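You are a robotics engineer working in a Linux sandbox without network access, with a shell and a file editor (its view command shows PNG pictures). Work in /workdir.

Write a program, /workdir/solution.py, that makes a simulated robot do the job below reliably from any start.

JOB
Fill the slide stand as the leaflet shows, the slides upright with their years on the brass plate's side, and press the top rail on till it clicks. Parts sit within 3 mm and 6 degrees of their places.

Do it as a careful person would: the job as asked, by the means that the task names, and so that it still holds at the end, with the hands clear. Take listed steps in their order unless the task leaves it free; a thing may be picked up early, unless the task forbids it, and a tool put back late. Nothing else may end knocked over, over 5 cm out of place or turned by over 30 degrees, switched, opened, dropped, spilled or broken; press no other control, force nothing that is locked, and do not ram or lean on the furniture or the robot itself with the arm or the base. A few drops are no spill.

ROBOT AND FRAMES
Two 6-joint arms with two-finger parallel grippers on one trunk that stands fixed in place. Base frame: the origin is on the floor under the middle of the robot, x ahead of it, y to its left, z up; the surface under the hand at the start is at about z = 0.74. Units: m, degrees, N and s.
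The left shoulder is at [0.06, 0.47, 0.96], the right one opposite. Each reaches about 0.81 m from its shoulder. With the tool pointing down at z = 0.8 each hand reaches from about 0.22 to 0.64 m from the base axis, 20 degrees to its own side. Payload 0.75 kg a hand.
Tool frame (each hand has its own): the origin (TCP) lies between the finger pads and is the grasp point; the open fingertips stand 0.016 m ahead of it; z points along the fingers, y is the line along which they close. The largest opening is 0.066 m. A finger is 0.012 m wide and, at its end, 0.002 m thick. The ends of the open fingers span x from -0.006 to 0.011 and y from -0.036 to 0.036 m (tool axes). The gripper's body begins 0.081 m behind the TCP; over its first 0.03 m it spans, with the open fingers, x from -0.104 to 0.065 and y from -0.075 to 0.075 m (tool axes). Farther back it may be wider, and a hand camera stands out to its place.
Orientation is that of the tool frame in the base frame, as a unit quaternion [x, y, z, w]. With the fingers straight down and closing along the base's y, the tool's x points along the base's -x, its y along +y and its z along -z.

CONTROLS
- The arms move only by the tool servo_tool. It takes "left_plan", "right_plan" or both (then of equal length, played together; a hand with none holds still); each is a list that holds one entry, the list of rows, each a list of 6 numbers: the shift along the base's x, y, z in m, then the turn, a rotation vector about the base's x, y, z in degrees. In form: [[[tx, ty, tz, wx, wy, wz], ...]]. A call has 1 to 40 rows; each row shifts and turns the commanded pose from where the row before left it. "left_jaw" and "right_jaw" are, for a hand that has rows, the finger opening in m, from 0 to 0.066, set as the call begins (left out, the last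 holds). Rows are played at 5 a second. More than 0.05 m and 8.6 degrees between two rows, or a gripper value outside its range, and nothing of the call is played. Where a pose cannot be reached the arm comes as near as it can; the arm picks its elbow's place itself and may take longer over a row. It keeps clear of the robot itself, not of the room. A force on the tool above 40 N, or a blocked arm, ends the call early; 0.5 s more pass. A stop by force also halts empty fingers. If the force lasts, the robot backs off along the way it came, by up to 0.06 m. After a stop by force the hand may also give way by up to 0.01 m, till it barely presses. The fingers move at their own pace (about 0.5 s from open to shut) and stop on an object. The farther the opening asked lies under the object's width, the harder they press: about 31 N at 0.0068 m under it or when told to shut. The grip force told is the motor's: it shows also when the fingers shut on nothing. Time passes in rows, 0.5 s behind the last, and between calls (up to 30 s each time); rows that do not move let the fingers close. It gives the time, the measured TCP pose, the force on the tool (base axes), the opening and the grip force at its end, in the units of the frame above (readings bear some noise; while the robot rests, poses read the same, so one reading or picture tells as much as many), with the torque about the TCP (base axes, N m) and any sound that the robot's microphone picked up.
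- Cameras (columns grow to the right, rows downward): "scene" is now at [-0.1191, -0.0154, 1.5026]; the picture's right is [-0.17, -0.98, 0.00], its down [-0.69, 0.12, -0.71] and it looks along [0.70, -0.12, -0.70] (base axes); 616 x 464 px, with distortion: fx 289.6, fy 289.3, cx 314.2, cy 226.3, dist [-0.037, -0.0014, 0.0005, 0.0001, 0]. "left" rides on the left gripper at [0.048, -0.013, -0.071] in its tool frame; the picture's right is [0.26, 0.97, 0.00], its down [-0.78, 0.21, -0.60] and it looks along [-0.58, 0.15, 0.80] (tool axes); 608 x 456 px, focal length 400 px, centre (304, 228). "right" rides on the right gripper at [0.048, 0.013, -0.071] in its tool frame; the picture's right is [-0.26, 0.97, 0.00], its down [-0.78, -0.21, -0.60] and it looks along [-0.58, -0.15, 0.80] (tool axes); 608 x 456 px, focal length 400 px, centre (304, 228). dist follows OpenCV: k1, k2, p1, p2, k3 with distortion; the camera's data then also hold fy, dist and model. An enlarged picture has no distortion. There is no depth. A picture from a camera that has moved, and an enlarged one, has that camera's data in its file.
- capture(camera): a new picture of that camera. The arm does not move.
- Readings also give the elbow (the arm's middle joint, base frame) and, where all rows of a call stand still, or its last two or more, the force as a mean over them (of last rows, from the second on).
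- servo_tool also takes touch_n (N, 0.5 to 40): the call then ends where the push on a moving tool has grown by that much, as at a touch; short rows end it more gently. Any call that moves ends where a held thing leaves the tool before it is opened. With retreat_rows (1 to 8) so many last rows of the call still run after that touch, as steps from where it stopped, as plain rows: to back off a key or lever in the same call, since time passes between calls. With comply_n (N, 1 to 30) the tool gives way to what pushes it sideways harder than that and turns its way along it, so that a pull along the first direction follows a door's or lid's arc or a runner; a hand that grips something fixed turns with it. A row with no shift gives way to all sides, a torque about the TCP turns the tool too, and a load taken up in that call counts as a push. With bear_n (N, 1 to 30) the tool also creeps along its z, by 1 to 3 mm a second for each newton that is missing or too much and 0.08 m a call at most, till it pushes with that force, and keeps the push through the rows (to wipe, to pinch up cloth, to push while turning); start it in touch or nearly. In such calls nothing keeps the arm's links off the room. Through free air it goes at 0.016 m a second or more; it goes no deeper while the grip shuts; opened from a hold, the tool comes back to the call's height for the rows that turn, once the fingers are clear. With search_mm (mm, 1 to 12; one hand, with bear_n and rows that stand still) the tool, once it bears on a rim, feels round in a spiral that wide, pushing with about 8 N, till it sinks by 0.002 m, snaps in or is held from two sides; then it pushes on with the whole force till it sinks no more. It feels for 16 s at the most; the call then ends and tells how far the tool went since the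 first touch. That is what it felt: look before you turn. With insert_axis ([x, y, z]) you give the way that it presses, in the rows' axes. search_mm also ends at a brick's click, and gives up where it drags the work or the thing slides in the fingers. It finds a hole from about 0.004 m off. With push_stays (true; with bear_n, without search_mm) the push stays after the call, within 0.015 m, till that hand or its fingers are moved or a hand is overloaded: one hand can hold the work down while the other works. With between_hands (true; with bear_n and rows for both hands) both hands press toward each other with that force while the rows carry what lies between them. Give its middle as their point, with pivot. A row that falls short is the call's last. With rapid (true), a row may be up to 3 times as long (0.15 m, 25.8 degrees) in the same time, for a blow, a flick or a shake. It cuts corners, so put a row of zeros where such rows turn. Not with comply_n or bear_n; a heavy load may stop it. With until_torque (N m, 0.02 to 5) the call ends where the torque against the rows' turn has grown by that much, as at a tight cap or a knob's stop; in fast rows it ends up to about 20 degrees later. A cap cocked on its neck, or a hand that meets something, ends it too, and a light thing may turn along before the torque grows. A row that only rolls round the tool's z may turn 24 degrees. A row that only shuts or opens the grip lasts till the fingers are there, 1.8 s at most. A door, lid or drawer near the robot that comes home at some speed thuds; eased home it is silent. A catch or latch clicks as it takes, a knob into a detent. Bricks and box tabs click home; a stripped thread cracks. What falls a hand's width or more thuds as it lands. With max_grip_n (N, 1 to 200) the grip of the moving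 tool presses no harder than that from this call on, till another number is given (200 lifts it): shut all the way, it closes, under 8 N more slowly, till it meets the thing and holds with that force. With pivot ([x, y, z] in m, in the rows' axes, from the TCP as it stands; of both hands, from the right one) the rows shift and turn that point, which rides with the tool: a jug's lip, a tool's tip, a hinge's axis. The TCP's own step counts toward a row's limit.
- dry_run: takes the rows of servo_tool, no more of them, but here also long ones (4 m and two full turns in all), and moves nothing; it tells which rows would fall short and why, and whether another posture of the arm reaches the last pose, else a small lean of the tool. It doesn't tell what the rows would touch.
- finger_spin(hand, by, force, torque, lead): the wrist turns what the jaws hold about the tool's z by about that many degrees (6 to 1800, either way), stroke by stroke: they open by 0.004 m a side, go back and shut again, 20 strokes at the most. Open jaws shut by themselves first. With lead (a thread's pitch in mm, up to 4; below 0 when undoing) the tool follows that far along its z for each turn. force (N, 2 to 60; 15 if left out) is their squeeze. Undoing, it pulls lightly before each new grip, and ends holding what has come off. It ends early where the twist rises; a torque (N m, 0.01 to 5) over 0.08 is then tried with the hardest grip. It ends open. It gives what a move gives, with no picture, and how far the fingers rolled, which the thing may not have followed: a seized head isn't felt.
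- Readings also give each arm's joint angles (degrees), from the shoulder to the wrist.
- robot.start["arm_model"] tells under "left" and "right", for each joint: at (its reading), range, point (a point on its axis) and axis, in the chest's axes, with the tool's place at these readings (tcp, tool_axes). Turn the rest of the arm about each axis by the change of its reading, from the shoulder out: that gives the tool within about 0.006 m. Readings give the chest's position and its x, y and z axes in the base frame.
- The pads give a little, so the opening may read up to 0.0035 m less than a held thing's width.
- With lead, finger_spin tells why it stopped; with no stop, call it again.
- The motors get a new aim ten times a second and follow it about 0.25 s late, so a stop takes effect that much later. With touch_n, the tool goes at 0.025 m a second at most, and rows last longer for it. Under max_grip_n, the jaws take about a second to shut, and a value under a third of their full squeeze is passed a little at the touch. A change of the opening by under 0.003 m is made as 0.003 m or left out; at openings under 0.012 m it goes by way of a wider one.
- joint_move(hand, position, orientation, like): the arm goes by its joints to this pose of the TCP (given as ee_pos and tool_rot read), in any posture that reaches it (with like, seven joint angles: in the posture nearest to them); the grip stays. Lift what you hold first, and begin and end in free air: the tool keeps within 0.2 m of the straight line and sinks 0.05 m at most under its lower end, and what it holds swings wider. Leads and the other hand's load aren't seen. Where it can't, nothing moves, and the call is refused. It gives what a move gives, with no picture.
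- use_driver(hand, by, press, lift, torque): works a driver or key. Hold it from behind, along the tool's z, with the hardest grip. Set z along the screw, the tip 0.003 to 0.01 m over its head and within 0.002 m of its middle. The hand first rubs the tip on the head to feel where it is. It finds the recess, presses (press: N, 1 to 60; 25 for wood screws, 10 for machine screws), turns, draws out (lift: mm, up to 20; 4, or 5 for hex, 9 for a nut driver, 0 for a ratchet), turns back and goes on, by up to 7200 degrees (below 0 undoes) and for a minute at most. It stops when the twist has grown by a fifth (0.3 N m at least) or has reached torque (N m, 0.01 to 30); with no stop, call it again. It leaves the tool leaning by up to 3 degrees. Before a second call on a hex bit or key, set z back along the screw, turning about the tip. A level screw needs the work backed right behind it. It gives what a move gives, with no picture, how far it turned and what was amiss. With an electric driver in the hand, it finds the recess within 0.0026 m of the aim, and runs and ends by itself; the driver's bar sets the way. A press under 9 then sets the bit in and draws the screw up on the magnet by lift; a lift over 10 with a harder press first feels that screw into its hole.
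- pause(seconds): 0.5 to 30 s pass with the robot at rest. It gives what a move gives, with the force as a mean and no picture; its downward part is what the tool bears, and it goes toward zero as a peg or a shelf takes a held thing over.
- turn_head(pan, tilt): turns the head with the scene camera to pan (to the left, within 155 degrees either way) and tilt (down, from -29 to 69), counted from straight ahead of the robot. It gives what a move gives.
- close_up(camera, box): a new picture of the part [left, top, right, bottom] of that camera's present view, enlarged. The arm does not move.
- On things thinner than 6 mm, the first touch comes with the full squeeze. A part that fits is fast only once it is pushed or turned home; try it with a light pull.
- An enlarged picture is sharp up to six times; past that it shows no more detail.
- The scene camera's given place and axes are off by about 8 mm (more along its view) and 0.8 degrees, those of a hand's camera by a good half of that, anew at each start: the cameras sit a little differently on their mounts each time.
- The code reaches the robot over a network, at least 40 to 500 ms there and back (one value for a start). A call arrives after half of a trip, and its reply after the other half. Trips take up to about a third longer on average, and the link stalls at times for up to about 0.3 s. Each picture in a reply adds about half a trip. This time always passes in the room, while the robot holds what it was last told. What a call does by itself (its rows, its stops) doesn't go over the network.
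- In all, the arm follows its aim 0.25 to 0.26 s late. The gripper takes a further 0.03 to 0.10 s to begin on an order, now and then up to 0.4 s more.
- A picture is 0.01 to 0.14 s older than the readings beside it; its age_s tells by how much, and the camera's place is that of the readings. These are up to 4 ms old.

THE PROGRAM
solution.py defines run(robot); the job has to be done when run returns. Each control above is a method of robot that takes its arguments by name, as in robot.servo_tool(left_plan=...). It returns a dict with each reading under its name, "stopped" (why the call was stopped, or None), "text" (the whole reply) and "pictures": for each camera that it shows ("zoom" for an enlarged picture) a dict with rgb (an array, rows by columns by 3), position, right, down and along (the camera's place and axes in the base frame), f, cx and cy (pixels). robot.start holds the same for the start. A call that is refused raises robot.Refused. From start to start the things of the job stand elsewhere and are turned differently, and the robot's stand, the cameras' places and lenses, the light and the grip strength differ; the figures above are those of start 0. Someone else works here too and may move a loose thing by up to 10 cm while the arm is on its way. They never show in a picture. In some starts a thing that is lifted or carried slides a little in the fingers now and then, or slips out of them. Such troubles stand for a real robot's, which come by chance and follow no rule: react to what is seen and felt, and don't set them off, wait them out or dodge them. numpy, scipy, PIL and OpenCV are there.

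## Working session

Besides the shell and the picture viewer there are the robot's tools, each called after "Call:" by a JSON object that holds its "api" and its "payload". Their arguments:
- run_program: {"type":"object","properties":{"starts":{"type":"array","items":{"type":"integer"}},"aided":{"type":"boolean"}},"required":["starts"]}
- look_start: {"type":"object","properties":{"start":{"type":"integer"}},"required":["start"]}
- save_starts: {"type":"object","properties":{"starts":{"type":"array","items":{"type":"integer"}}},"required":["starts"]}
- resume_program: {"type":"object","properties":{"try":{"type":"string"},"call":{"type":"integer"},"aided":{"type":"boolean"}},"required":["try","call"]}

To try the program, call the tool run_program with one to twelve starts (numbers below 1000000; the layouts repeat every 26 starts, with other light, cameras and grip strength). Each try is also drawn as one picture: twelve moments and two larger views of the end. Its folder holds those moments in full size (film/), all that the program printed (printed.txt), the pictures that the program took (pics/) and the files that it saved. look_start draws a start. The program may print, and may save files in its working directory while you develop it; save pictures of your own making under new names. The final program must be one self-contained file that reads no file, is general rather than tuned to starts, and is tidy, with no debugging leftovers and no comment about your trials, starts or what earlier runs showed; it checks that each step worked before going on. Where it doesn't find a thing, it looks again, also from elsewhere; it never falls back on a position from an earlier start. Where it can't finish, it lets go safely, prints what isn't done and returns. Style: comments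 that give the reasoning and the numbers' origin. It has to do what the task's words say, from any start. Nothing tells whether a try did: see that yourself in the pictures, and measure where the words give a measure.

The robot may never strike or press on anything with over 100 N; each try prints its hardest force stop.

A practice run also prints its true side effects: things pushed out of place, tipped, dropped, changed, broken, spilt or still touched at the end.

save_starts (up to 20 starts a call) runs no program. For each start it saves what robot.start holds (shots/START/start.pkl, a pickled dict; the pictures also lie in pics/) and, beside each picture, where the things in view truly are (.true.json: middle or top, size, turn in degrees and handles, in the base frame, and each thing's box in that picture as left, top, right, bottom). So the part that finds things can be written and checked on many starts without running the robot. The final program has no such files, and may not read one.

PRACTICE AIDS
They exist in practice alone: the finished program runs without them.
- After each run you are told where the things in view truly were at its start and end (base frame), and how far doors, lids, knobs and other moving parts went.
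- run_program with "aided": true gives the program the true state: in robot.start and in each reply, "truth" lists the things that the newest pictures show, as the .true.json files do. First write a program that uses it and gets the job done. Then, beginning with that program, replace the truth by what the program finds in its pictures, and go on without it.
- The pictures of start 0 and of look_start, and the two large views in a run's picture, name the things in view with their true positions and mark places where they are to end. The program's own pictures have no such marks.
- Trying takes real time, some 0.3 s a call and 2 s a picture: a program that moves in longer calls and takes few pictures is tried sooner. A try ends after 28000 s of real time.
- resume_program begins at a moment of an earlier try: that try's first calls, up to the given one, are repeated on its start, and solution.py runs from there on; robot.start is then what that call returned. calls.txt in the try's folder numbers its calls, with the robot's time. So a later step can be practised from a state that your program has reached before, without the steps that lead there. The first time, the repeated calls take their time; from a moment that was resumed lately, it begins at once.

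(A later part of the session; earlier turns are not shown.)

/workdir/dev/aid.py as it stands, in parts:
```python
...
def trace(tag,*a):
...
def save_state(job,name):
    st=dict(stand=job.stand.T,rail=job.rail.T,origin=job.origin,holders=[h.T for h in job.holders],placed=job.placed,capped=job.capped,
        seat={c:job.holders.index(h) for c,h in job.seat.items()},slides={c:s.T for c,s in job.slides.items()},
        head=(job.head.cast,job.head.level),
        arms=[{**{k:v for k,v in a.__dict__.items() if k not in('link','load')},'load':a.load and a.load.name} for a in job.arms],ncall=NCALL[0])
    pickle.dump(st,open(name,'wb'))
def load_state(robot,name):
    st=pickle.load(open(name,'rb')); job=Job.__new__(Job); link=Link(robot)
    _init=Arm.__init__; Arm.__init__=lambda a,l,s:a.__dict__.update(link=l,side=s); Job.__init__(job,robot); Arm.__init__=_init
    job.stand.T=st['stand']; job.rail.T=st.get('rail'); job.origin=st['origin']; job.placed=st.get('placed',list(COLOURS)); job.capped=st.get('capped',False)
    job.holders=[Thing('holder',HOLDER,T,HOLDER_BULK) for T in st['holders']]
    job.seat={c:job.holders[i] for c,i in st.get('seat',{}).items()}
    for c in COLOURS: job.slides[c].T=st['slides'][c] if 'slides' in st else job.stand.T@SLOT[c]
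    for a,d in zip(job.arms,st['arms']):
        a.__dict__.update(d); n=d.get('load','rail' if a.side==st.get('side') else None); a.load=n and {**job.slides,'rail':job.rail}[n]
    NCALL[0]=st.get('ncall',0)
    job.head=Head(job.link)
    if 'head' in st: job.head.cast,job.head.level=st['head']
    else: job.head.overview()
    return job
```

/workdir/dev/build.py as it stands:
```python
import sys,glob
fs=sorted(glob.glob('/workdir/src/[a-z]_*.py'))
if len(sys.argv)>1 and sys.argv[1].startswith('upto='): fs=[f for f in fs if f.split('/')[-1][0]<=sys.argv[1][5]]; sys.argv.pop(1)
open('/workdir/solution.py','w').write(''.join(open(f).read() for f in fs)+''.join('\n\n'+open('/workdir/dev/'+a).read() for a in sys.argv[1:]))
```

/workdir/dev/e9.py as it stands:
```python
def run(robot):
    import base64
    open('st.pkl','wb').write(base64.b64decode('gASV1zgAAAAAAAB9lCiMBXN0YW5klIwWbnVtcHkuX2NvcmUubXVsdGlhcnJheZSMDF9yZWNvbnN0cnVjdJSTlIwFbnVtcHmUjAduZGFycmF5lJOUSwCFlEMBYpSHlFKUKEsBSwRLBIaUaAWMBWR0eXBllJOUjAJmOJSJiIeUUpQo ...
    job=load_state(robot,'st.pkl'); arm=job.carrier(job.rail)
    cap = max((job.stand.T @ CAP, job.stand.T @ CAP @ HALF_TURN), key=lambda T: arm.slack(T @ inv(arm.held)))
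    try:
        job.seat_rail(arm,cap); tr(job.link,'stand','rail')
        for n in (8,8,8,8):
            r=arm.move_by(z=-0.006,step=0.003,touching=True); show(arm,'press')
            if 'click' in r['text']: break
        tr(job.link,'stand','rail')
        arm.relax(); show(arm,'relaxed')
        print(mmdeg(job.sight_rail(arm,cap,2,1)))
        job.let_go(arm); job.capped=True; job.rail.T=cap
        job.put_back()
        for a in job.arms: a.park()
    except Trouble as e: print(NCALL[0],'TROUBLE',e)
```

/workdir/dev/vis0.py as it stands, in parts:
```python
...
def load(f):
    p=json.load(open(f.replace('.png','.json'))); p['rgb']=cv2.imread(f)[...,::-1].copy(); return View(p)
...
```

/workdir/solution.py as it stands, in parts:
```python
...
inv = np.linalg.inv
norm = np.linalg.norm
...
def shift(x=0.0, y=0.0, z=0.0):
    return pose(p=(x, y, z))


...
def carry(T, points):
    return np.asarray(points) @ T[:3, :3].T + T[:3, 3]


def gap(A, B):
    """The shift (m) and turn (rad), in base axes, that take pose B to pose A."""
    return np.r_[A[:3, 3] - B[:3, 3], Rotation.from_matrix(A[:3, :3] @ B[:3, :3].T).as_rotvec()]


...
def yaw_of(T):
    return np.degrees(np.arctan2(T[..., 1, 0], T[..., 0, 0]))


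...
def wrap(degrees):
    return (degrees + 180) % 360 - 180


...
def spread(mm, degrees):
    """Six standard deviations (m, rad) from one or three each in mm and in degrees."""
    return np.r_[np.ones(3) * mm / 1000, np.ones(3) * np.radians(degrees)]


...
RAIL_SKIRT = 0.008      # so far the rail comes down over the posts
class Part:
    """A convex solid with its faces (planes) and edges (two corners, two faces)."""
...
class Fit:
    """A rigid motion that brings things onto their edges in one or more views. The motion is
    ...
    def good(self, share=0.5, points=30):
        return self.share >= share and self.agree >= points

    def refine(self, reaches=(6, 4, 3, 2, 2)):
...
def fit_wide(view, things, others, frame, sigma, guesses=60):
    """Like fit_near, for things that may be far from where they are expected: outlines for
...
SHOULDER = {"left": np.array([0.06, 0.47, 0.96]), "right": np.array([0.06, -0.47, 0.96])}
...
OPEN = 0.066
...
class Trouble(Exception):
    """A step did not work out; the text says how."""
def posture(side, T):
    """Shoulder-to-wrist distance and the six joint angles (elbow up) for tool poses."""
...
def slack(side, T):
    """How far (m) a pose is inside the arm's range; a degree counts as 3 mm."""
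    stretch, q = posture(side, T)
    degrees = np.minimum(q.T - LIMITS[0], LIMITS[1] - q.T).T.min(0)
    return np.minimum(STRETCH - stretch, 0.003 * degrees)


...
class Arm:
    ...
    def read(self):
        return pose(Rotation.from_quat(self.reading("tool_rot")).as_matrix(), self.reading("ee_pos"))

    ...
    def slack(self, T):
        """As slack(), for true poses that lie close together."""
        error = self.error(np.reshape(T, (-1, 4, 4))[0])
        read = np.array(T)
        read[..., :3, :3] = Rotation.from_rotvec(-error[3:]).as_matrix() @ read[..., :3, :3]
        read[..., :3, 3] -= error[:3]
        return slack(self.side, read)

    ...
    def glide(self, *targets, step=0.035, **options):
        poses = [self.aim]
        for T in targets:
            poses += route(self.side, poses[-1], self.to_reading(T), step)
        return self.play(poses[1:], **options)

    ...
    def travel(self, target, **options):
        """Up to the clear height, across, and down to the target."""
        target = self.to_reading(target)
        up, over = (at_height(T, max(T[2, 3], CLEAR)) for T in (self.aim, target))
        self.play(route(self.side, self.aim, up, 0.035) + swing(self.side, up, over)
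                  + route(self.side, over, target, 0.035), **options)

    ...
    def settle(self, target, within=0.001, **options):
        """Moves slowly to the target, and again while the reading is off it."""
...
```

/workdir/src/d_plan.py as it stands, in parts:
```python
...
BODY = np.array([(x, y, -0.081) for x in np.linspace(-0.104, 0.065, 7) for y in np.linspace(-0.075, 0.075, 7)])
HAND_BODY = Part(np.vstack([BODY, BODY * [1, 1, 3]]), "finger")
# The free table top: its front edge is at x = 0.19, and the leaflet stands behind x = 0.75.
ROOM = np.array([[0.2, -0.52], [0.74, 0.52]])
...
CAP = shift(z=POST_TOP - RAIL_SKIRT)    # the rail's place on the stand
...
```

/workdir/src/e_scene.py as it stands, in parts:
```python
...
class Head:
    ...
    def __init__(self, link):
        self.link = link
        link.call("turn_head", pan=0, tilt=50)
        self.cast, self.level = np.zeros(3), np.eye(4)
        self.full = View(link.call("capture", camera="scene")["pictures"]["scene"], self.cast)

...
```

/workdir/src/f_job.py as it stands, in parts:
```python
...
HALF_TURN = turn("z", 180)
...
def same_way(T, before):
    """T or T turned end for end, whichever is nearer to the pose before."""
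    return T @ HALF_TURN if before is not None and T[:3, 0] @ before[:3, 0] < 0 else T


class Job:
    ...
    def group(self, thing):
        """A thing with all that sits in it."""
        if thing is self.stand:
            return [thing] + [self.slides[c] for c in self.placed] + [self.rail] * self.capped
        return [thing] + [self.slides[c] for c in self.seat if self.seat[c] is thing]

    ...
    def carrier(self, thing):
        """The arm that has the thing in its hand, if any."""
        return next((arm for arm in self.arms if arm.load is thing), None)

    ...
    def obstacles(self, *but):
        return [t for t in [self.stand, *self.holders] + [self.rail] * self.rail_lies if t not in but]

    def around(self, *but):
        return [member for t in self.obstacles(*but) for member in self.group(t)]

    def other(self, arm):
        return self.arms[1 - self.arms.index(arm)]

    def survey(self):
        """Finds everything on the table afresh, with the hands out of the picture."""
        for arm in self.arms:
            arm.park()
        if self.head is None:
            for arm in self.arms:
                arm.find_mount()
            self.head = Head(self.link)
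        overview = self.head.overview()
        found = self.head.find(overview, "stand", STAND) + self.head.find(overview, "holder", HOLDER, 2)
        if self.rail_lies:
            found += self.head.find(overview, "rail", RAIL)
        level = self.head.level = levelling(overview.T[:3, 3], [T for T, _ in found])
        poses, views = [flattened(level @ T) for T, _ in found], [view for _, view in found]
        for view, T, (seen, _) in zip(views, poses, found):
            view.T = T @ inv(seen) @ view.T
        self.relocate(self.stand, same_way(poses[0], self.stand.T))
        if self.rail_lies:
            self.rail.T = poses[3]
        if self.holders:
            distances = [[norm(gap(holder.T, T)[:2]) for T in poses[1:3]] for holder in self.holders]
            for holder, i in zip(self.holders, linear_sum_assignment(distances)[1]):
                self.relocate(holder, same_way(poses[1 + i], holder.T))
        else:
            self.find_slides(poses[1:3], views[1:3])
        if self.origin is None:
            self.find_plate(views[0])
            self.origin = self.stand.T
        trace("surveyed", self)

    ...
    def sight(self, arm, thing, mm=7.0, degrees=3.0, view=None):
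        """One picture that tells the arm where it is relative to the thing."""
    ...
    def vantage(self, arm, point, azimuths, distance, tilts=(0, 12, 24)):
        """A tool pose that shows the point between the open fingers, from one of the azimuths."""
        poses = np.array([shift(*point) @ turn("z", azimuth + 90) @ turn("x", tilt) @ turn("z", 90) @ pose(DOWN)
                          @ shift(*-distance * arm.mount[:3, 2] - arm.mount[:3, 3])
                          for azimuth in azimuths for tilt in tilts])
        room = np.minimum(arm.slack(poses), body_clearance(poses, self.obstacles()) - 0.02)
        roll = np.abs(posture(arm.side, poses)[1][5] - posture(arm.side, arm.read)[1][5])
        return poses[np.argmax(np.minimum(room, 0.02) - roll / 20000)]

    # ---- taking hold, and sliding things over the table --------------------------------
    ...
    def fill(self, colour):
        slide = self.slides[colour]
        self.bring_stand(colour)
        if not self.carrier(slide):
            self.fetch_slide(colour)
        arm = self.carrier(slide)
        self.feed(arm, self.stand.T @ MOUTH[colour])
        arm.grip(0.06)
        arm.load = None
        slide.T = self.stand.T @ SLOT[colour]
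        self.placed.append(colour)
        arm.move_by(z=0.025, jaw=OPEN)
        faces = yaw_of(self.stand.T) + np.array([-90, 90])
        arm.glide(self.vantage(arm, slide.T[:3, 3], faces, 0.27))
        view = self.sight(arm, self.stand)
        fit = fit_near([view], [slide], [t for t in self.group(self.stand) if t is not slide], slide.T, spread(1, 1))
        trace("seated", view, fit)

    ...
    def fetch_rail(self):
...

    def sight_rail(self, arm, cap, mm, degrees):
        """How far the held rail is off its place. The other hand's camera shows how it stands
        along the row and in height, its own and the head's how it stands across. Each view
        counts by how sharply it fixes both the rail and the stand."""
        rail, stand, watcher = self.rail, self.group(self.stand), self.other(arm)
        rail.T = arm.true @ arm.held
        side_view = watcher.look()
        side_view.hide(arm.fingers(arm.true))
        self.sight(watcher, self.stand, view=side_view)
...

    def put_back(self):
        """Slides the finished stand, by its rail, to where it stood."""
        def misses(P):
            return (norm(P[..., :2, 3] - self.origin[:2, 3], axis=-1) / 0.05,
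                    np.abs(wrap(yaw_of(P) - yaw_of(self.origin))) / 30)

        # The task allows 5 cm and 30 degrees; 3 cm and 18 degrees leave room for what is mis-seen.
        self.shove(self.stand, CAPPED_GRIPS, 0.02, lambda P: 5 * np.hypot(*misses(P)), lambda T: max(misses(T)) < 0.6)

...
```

View /workdir/pics/s.png

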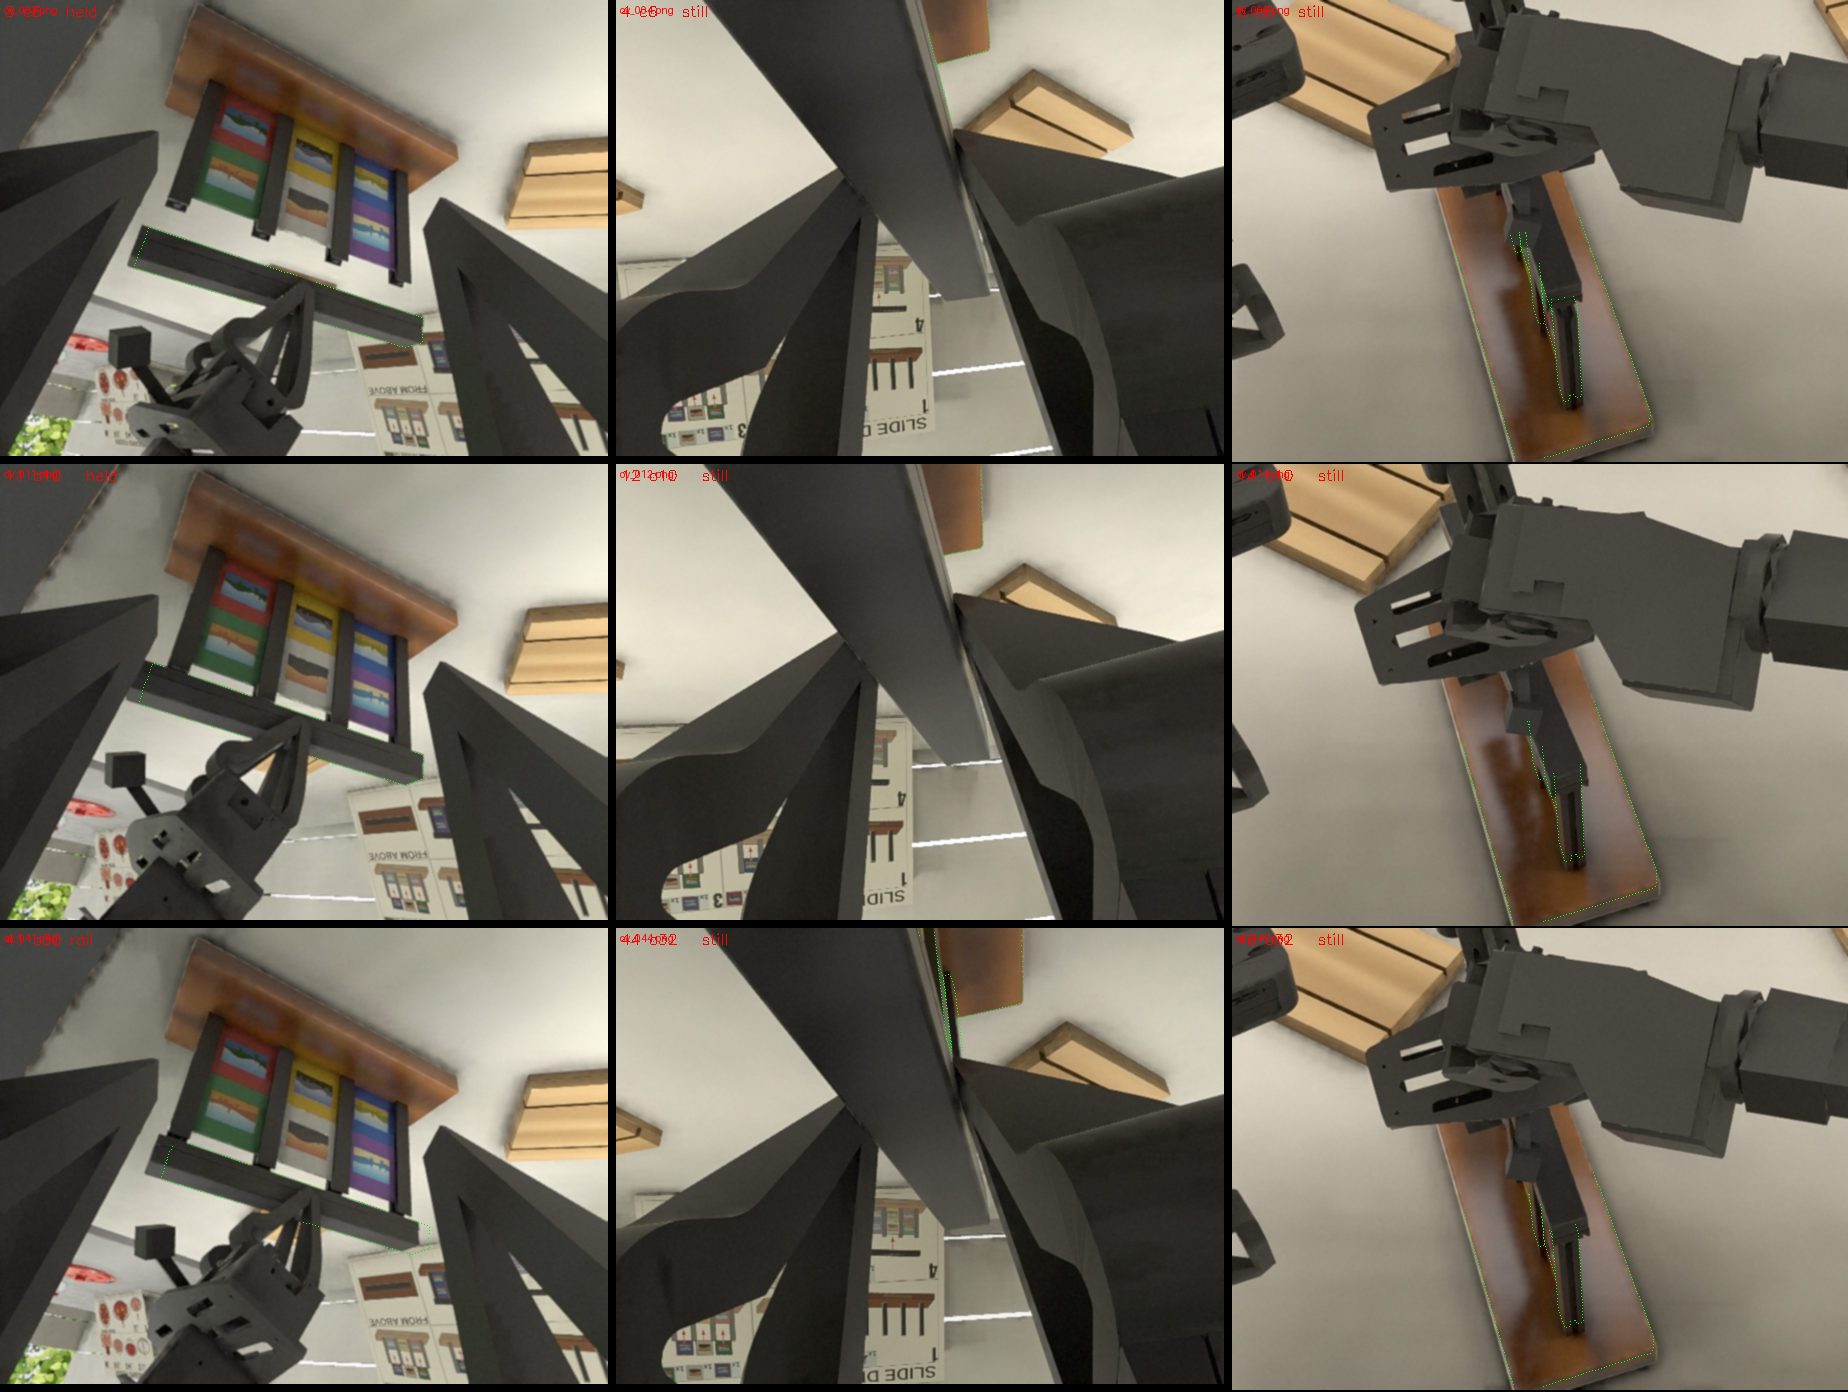

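```bash
cd /workdir; cat > dev/ed.py <<'EOF'
def sub(f,a,b):
    f='/workdir/src/'+f; s=open(f).read(); assert s.count(a)>=1,(f,a); open(f,'w').write(s.replace(a,b))
def between(f,a,b,new):
    f='/workdir/src/'+f; s=open(f).read(); i=s.index(a); j=s.index(b,i) if b else len(s); open(f,'w').write(s[:i]+new+s[j:])
EOF
cd dev; python3 - <<'EOF'
from ed import *
f='f_job.py'
between(f,"    def sight_rail(","    def put_back(",'''    def sight_rail(self, watcher):
        """Finds the rail over the stand. The hand that holds it sees little else, so the other
        hand looks, from two places some 70 degrees apart."""
        rail, stand, point = self.rail, self.group(self.stand), carry(self.stand.T @ CAP, [0, 0, 0])
        side = 90 * np.sign(SHOULDER[watcher.side][1])
        places = [self.vantage(watcher, point, side + way * np.array([35, 25, 45, 15, 5]), 0.33, (24, 32, 18)) for way in (1, -1)]
        views = []
        for place in sorted(places, key=lambda T: norm(gap(T, watcher.true)[:3])):
            if norm(gap(place, watcher.true)[:3]) > 0.02:
                watcher.travel(place, jaw=OPEN)
            views.append(self.sight(watcher, self.stand))
        sigma = spread([9, 6, 6], 3)
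        start = fit_wide(views[0], [rail], stand, rail.T, sigma).d
        # Its long edges fit anywhere along its length; only the ends tell where it is.
        fits = [Fit(views, [rail], stand, rail.T, sigma, [x, *start[1:]]).refine((10, 6, 4, 3, 2, 2))
                for x in (start[0], -0.016, -0.008, 0, 0.008, 0.016)]
        fit = max(fits, key=lambda f: f.score)
        for view in views:
            trace("rail", view, fit)
        if not fit.good():
            raise Trouble("the rail is not seen over the stand")
        rail.T = fit.motion @ rail.T
        arm = self.carrier(rail)
        if arm:
            arm.held = inv(arm.true) @ rail.T
        return gap(inv(same_way(self.stand.T @ CAP, rail.T)) @ rail.T, np.eye(4))

    def cap(self):
        if not self.carrier(self.rail):
            self.fetch_rail()
        arm = self.carrier(self.rail)
        cap = max((self.stand.T @ CAP, self.stand.T @ CAP @ HALF_TURN), key=lambda T: arm.slack(T @ inv(arm.held)))
        arm.travel(shift(z=0.035) @ cap @ inv(arm.held))
        self.seat_rail(arm, cap)

    def seat_rail(self, arm, cap):
        watcher = self.other(arm)
        trace("rail", self.sight_rail(watcher))
        for _ in range(6):
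            arm.settle(shift(z=RAIL_SKIRT + 0.005) @ cap @ inv(arm.held))
            off = self.sight_rail(watcher)
            trace("rail over", off)
            # The skirt has 3 mm of play all round; the ends are 0.1 m from the middle.
            if max(abs(off[0]), abs(off[1]) + 0.1 * abs(off[5])) > 0.0018 or abs(off[4]) > np.radians(1.5):
                continue
            arm.glide(cap @ inv(arm.held), step=0.005)
            off = self.sight_rail(watcher)
            trace("rail on", off)
            if off[2] + 0.09 * abs(off[4]) < RAIL_SKIRT - 0.001:
                return
        raise Trouble("the rail does not go over the posts")

''')
sub(f,'''        return [member for t in self.obstacles(*but) for member in self.group(t)]
''','''        """All that may be in a picture besides these things and what sits in them."""
        carried = [arm for arm in self.arms if arm.load]
        for arm in carried:
            arm.load.T = arm.true @ arm.held
        return [member for t in self.obstacles(*but) for member in self.group(t)] + [arm.load for arm in carried]
''')
sub(f,"level = self.head.level = levelling","level = levelling")
sub(f,'''        roll = np.abs(posture(arm.side, poses)[1][5] - posture(arm.side, arm.read)[1][5])
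        return poses[np.argmax(np.minimum(room, 0.02) - roll / 20000)]
''','''        return poses[np.argmax(np.minimum(room, 0.01))]
''')
sub(f,"from one of the azimuths.\"\"\"","from the first of the\n        azimuths and tilts that the arm can take with room to spare.\"\"\"")
sub(f,'''        faces = yaw_of(self.stand.T) + np.array([-90, 90])
        arm.glide(self.vantage(arm, slide.T[:3, 3], faces, 0.27))
''','''        faces = sorted(yaw_of(self.stand.T) + np.array([-90, 90]), key=lambda a: abs(wrap(a - yaw_of(arm.true))))
        arm.travel(self.vantage(arm, slide.T[:3, 3], faces, 0.27, (12, 24, 0)))
''')
sub('e_scene.py',"        self.cast, self.level = np.zeros(3), np.eye(4)\n","        self.cast = np.zeros(3)\n")
sub('d_plan.py',"HAND_BODY = Part(np.vstack([BODY, BODY * [1, 1, 3]]), \"finger\")\n","")
s=open('aid.py').read().replace("head=(job.head.cast,job.head.level)","head=job.head.cast").replace("job.head.cast,job.head.level=st['head']","job.head.cast=st['head']")
open('aid.py','w').write(s)
s=open('e9.py').read().replace("job.sight_rail(arm,cap,2,1)","job.sight_rail(job.other(arm))")
open('e9.py','w').write(s)
EOF
cd ..; python3 dev/build.py aid.py e9.py; python3 -m py_compile solution.py
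```

```text
(no output)
```

Call:
{"api": "resume_program", "payload": {"try": "012_start12", "call": 180, "aided": true}}

```text
start 12: the program ran to its end; ended at 537 s after 82 calls; force stops 0; side effects: none; picture: runs/014_start12/film.png
truly, at the start (base frame, m): slide stand middle [0.379, 0.036, 0.806], turned 85.0 degrees; red framed slide middle [0.584, -0.28, 0.773], turned -71.0 degrees; yellow framed slide middle [0.597, 0.213, 0.773], turned -120.0 degrees; blue framed slide middle [0.556, 0.281, 0.773], turned -120.0 degrees; green framed slide middle [0.638, -0.221, 0.773], turned -71.0 degrees; white framed slide middle [0.56, -0.208, 0.773], turned -71.0 degrees; purple framed slide middle [0.518, 0.215, 0.773], turned -120.0 degrees; top rail middle [0.553, -0.026, 0.749], turned 75.0 degrees; slide holder middle [0.605, -0.232, 0.749], turned -71.0 degrees
truly, at the end (base frame, m): slide stand middle [0.35, 0.04, 0.806], turned 34.0 degrees; red framed slide middle [0.301, 0.007, 0.787], turned 34.0 degrees; yellow framed slide middle [0.35, 0.04, 0.787], turned 34.0 degrees; blue framed slide middle [0.398, 0.072, 0.787], turned 34.0 degrees; green framed slide middle [0.301, 0.007, 0.837], turned 34.0 degrees; white framed slide middle [0.35, 0.04, 0.837], turned 34.0 degrees; purple framed slide middle [0.399, 0.073, 0.837], turned 34.0 degrees; top rail middle [0.521, -0.002, 0.749], turned 67.0 degrees; slide holder middle [0.567, 0.23, 0.749], turned -120.0 degrees; slide holder middle [0.603, -0.233, 0.749], turned -71.0 degrees
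]
 44 ov33 locate stand 0.84/338 [-0.5  0.4 -0.8  0.2  0.2 -0. ]
 44 ov34 rail rail 0.81/162 [-0.4  0.4  0.1  0.7 -0.  -0.3]
 44 ov35 rail rail 0.81/162 [-0.4  0.4  0.1  0.7 -0.  -0.3]
 44 rail over [-0.3  0.3 12.7  0.5  0.1 -0.2]
 46 ov36 locate stand 0.83/315 [ 1.2  0.1  1.6 -0.1 -0.2  0.1]
 48 ov37 locate stand 0.84/330 [ 3.5  0.1  2.2  0.  -0.7 -0.1]
 48 ov38 rail rail 0.70/165 [ 0.3 -1.1  0.6 -2.   0.1 -0.3]
 48 ov39 rail rail 0.70/165 [ 0.3 -1.1  0.6 -2.   0.1 -0.3]
 48 rail on [ 0.9  0.4  6.7 -1.3 -0.6 -0.5]
 52 ov40 locate stand 0.90/337 [-2.  -0.1 -1.2 -0.   0.5  0.1]
 54 ov41 locate stand 0.87/342 [-0.5 -0.4 -1.1 -0.1  0.3 -0.1]
 54 ov42 rail rail 0.79/161 [ 0.1 -0.2 -1.7  0.1  0.1 -0.2]
 54 ov43 rail rail 0.79/161 [ 0.1 -0.2 -1.7  0.1  0.1 -0.2]
 54 rail over [-0.2 -0.3 11.1  0.2  0.  -0.1]
 56 ov44 locate stand 0.86/299 [ 0.6  0.3  0.6  0.1 -0.2  0.1]
 58 ov45 locate stand 0.88/295 [ 0.7  0.3  0.3 -0.1 -0.1  0.1]
 58 ov46 rail rail 0.76/167 [-0.   0.6  1.2 -0.4  0.   0.4]
 58 ov47 rail rail 0.76/167 [-0.   0.6  1.2 -0.4  0.   0.4]
 58 rail on [ 0.3  0.5  4.   0.2  0.  -0.1]
   truth stand [0.345, 0.072, 0.806] 18.0 0
   truth rail [0.345, 0.073, 0.877] 18.0 1
60 press t 487.6 true [0.3556 0.0742 0.8897] read-cmd [-0.9 -0.2  9.2  0.  -0.1 -0.6] F [0.9, 1.7, 7.5] w 0.0201 32.6
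61 press t 489.4 true [0.3557 0.0749 0.8891] read-cmd [-0.7  0.6 14.6  0.1 -0.6 -0.2] F [0.1, 6.8, 14.5] w 0.0201 32.9
62 press t 491.1 true [0.3553 0.0759 0.8892] read-cmd [-1.1  1.6 20.7  0.3 -0.9 -0.1] F [-3.0, -0.9, 17.9] w 0.0201 33.1
63 press t 492.9 true [0.3551 0.0768 0.8893] read-cmd [-1.2  2.6 26.8  0.7 -1.2  0.3] F [-5.0, -3.0, 21.7] w 0.0201 33.1
   truth stand [0.345, 0.074, 0.807] 18.0 2
   truth rail [0.344, 0.077, 0.877] 18.0 2
65 relaxed t 494.8 true [0.3549 0.0762 0.8899] read-cmd [-0.5 -3.9 -7.1 -1.6  0.2 -0.7] F [-0.2, -2.7, -2.1] w 0.0199 33.1
 66 ov48 locate stand 0.92/296 [ 7.2  1.8  1.4  0.3 -1.3 -0.3]
 68 ov49 locate stand 0.89/304 [ 3.8 -3.6  0.6 -0.6 -0.6  0.2]
 68 ov50 rail rail 0.81/170 [-1.  -2.5 -0.4  0.5  1.4 -0.6]
 68 ov51 rail rail 0.81/170 [-1.  -2.5 -0.4  0.5  1.4 -0.6]
[ 0.4  0.5  3.6  0.9 -0.   0.1]
 70 shove stand left x 0.003 z-axis [ 0.  0. -1.] y-axis [0. 1. 0.] 10/10 [0.3543 0.0718] 18 -> [0.3843 0.0418] 86
 73 ov52 locate stand 0.94/272 [ 3.9  1.3  1.3 -0.1 -1.6  0.1]
 75 ov53 locate stand 0.87/264 [-0.9 -0.2 -2.5 -0.   0.5  0.1]
 82 ov54 after drag stand 0.11/217 [ 3.1  3.4  7.2 -1.1  2.3 -0.9]
82 TROUBLE lost sight of the stand
```

```bash
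cd /workdir; ls; ls dev src runs; wc -l src/*.py; cat src/a_geom.py
```

```text
__pycache__
dev
pics
runs
shots
solution.py
src
start0
dev:
aid.py
build.py
colours.py
dv.py
e1.py
e2.py
e3.py
e4.py
e5.py
e6.py
e7.py
e8.py
e9.py
ed.py
fd2.py
finger.pkl
fitdims.py
fitfinger.py
kin0.py
layouts.py
mount.pkl
ov.py
p.py
sheet.py
sim.py
state12.pkl
t1.py
t2.py
t3.py
t4.py
t5.py
t6.py
vis0.py
xlib.py

runs:
002_start1
004_start0
004_start8
005_start3
006_start3
007_start12
008_start10
008_start9
009_start10
010_start13
010_start4
011_start0
011_start1
011_start12
011_start14
011_start17
011_start2
011_start21
011_start23
011_start3
011_start5
011_start7
011_start9
012_start12
012_start13
012_start21
012_start7
013_start12
014_start12

src:
a_geom.py
b_vis.py
c_arm.py
d_plan.py
e_scene.py
f_job.py
  157 src/a_geom.py
  285 src/b_vis.py
  273 src/c_arm.py
  122 src/d_plan.py
  169 src/e_scene.py
  479 src/f_job.py
 1485 total
import itertools

import cv2
import numpy as np
from scipy.ndimage import uniform_filter1d
from scipy.optimize import linear_sum_assignment
from scipy.sparse import coo_matrix
from scipy.sparse.csgraph import dijkstra
from scipy.spatial import ConvexHull
from scipy.spatial.transform import Rotation

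# --------------------------------------------------------------------------------------
# Poses (4 x 4 matrices, metres)
# --------------------------------------------------------------------------------------
inv = np.linalg.inv
norm = np.linalg.norm
UP = np.array([0.0, 0.0, 1.0])
DOWN = np.diag([-1.0, 1.0, -1.0])       # tool axes with the fingers straight down


def pose(R=np.eye(3), p=(0, 0, 0)):
    T = np.eye(4)
    T[:3, :3], T[:3, 3] = R, p
    return T


def shift(x=0.0, y=0.0, z=0.0):
    return pose(p=(x, y, z))


def turn(axis, degrees):
    c, s = np.cos(np.radians(degrees)), np.sin(np.radians(degrees))
    i, j = {"x": (1, 2), "y": (2, 0), "z": (0, 1)}[axis]
    T = np.eye(4)
    T[i, i], T[i, j], T[j, i], T[j, j] = c, -s, s, c
    return T


def carry(T, points):
    return np.asarray(points) @ T[:3, :3].T + T[:3, 3]


def gap(A, B):
    """The shift (m) and turn (rad), in base axes, that take pose B to pose A."""
    return np.r_[A[:3, 3] - B[:3, 3], Rotation.from_matrix(A[:3, :3] @ B[:3, :3].T).as_rotvec()]


def nudge(T, d):
    """Pose T shifted by d[:3] and turned about its own origin by d[3:], in base axes."""
    return pose(Rotation.from_rotvec(d[3:]).as_matrix() @ T[:3, :3], T[:3, 3] + d[:3])


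def yaw_of(T):
    return np.degrees(np.arctan2(T[..., 1, 0], T[..., 0, 0]))


def lean_of(T):
    return np.degrees(np.arccos(np.clip(T[2, 2], -1, 1)))


def wrap(degrees):
    return (degrees + 180) % 360 - 180


def on_table(x, y, yaw):
    """The pose of something that lies on the table; arrays give an array of poses."""
    x, y, yaw = np.broadcast_arrays(x, y, np.radians(yaw))
    T = np.tile(shift(z=TABLE), x.shape + (1, 1))
    T[..., 0, 0], T[..., 0, 1], T[..., 0, 3] = np.cos(yaw), -np.sin(yaw), x
    T[..., 1, 0], T[..., 1, 1], T[..., 1, 3] = np.sin(yaw), np.cos(yaw), y
    return T


def flattened(T):
    return on_table(T[0, 3], T[1, 3], yaw_of(T))


def spread(mm, degrees):
    """Six standard deviations (m, rad) from one or three each in mm and in degrees."""
    return np.r_[np.ones(3) * mm / 1000, np.ones(3) * np.radians(degrees)]


# --------------------------------------------------------------------------------------
# The things, as unions of convex parts. Sizes were measured in enlarged pictures.
# --------------------------------------------------------------------------------------
TABLE = 0.74
BASE_TOP = 0.0217       # stand: top of the wooden base; origin under its middle, x along the
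POST_TOP = 0.132        # row of posts, the brass plate on the -y side
PITCH = 0.0592          # from post to post
SIDE = 0.05             # slide: a square 3 mm thick; origin in its middle, the year on -y
RAIL_TOP = 0.019        # rail: 200 x 21 mm, origin under its middle, open side down
RAIL_SKIRT = 0.008      # so far the rail comes down over the posts


class Part:
    """A convex solid with its faces (planes) and edges (two corners, two faces)."""

    def __init__(self, corners, stuff):
        self.corners, self.stuff = np.array(corners, float), stuff
        hull = ConvexHull(self.corners)
        planes, face = [], []
        for eq in hull.equations:
            same = [i for i, q in enumerate(planes) if np.abs(eq - q).max() < 1e-6]
            face.append(same[0] if same else len(planes))
            if not same:
                planes.append(eq)
        self.planes = np.array(planes)
        self.edges = np.array([[*np.delete(tri, k), face[i], face[near[k]]]
                               for i, (tri, near) in enumerate(zip(hull.simplices, hull.neighbors))
                               for k in range(3) if near[k] > i and face[near[k]] != face[i]])

    def hit(self, origin, rays):
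        """How many ray lengths it is to the part, per ray (inf for a miss)."""
        slope = rays @ self.planes[:, :3].T
        slope[np.abs(slope) < 1e-12] = 1e-12
        t = -(self.planes[:, :3] @ origin + self.planes[:, 3]) / slope
        enter = np.where(slope < 0, t, -np.inf).max(1)
        leave = np.where(slope > 0, t, np.inf).min(1)
        return np.where((enter < leave) & (leave > 0), enter, np.inf)


def block(x, y, z, stuff, radius=0.0):
    """A box of half sizes x and y between the heights z; bevels stand in for rounded edges."""
    cuts = radius * 0.586 * (1 - np.eye(3)) if radius else [(0, 0, 0)]
    y = y if isinstance(y, tuple) else (-y, y)
    return Part([(sx * (x - c[0]), Y - sy * c[1], Z - sz * c[2]) for sx in (-1, 1)
                 for sy, Y in zip((-1, 1), y) for sz, Z in zip((-1, 1), z) for c in cuts], stuff)


def stand_parts():
    parts = [block(0.12, 0.0448, (0.001, BASE_TOP), "wood", 0.0032)]
    for x in PITCH * np.array([-1.5, -0.5, 0.5, 1.5]):
        # An H in section: two cheeks 4 mm apart that flare to 8.4 mm, and a tapered web.
        cheek = [(0.002, BASE_TOP), (0.006, BASE_TOP), (0.006, POST_TOP), (0.0042, POST_TOP),
                 (0.002, POST_TOP - 0.0057)]
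        web = [(0.0039, BASE_TOP), (0.0039, POST_TOP - 0.004), (0.0018, POST_TOP)]
        for s in (-1, 1):
            parts.append(Part([(x + a, s * y, z) for a in (-0.0069, 0.0069) for y, z in cheek], "black"))
        parts.append(Part([(x + s * w, y, z) for s in (-1, 1) for y in (-0.002, 0.002) for w, z in web], "black"))
    return parts


def finger_parts(opening):
    """The two fingers in the tool frame: wedges from the tip to 64 mm behind the TCP."""
    tip = np.array([(x, y, 0.0168) for x in (-0.0018, 0.0082) for y in (0.0, 0.0017)])
    mid = np.array([(x, y, -0.02) for x in (-0.0148, 0.01555) for y in (0.0035, 0.0179)])
    wedge = np.vstack([tip, tip + 2.2 * (mid - tip)]) + [0, opening / 2, 0]
    return [Part(wedge * [1, s, 1], "finger") for s in (-1, 1)]


STAND = stand_parts()
RAIL = [block(0.1, 0.0103, (RAIL_SKIRT, RAIL_TOP), "black", 0.0012), block(0.1, 0.0103, (0, RAIL_SKIRT), "black")]
HOLDER = [block(0.072, y, (0.008, 0.018), "wood") for y in ((-0.06, -0.037), (-0.033, 0.033), (0.037, 0.06))]
HOLDER.append(block(0.072, 0.06, (0, 0.008), "wood"))
SEATS = [shift(x, y, 0.008 + SIDE / 2) for x, y in ((-0.038, -0.035), (0.038, -0.035), (0, 0.035))]
COLOURS = ("red", "yellow", "blue", "green", "white", "purple")
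SLIDE = {c: [block(SIDE / 2, 0.0015, (-SIDE / 2, SIDE / 2), c)] for c in COLOURS}
```

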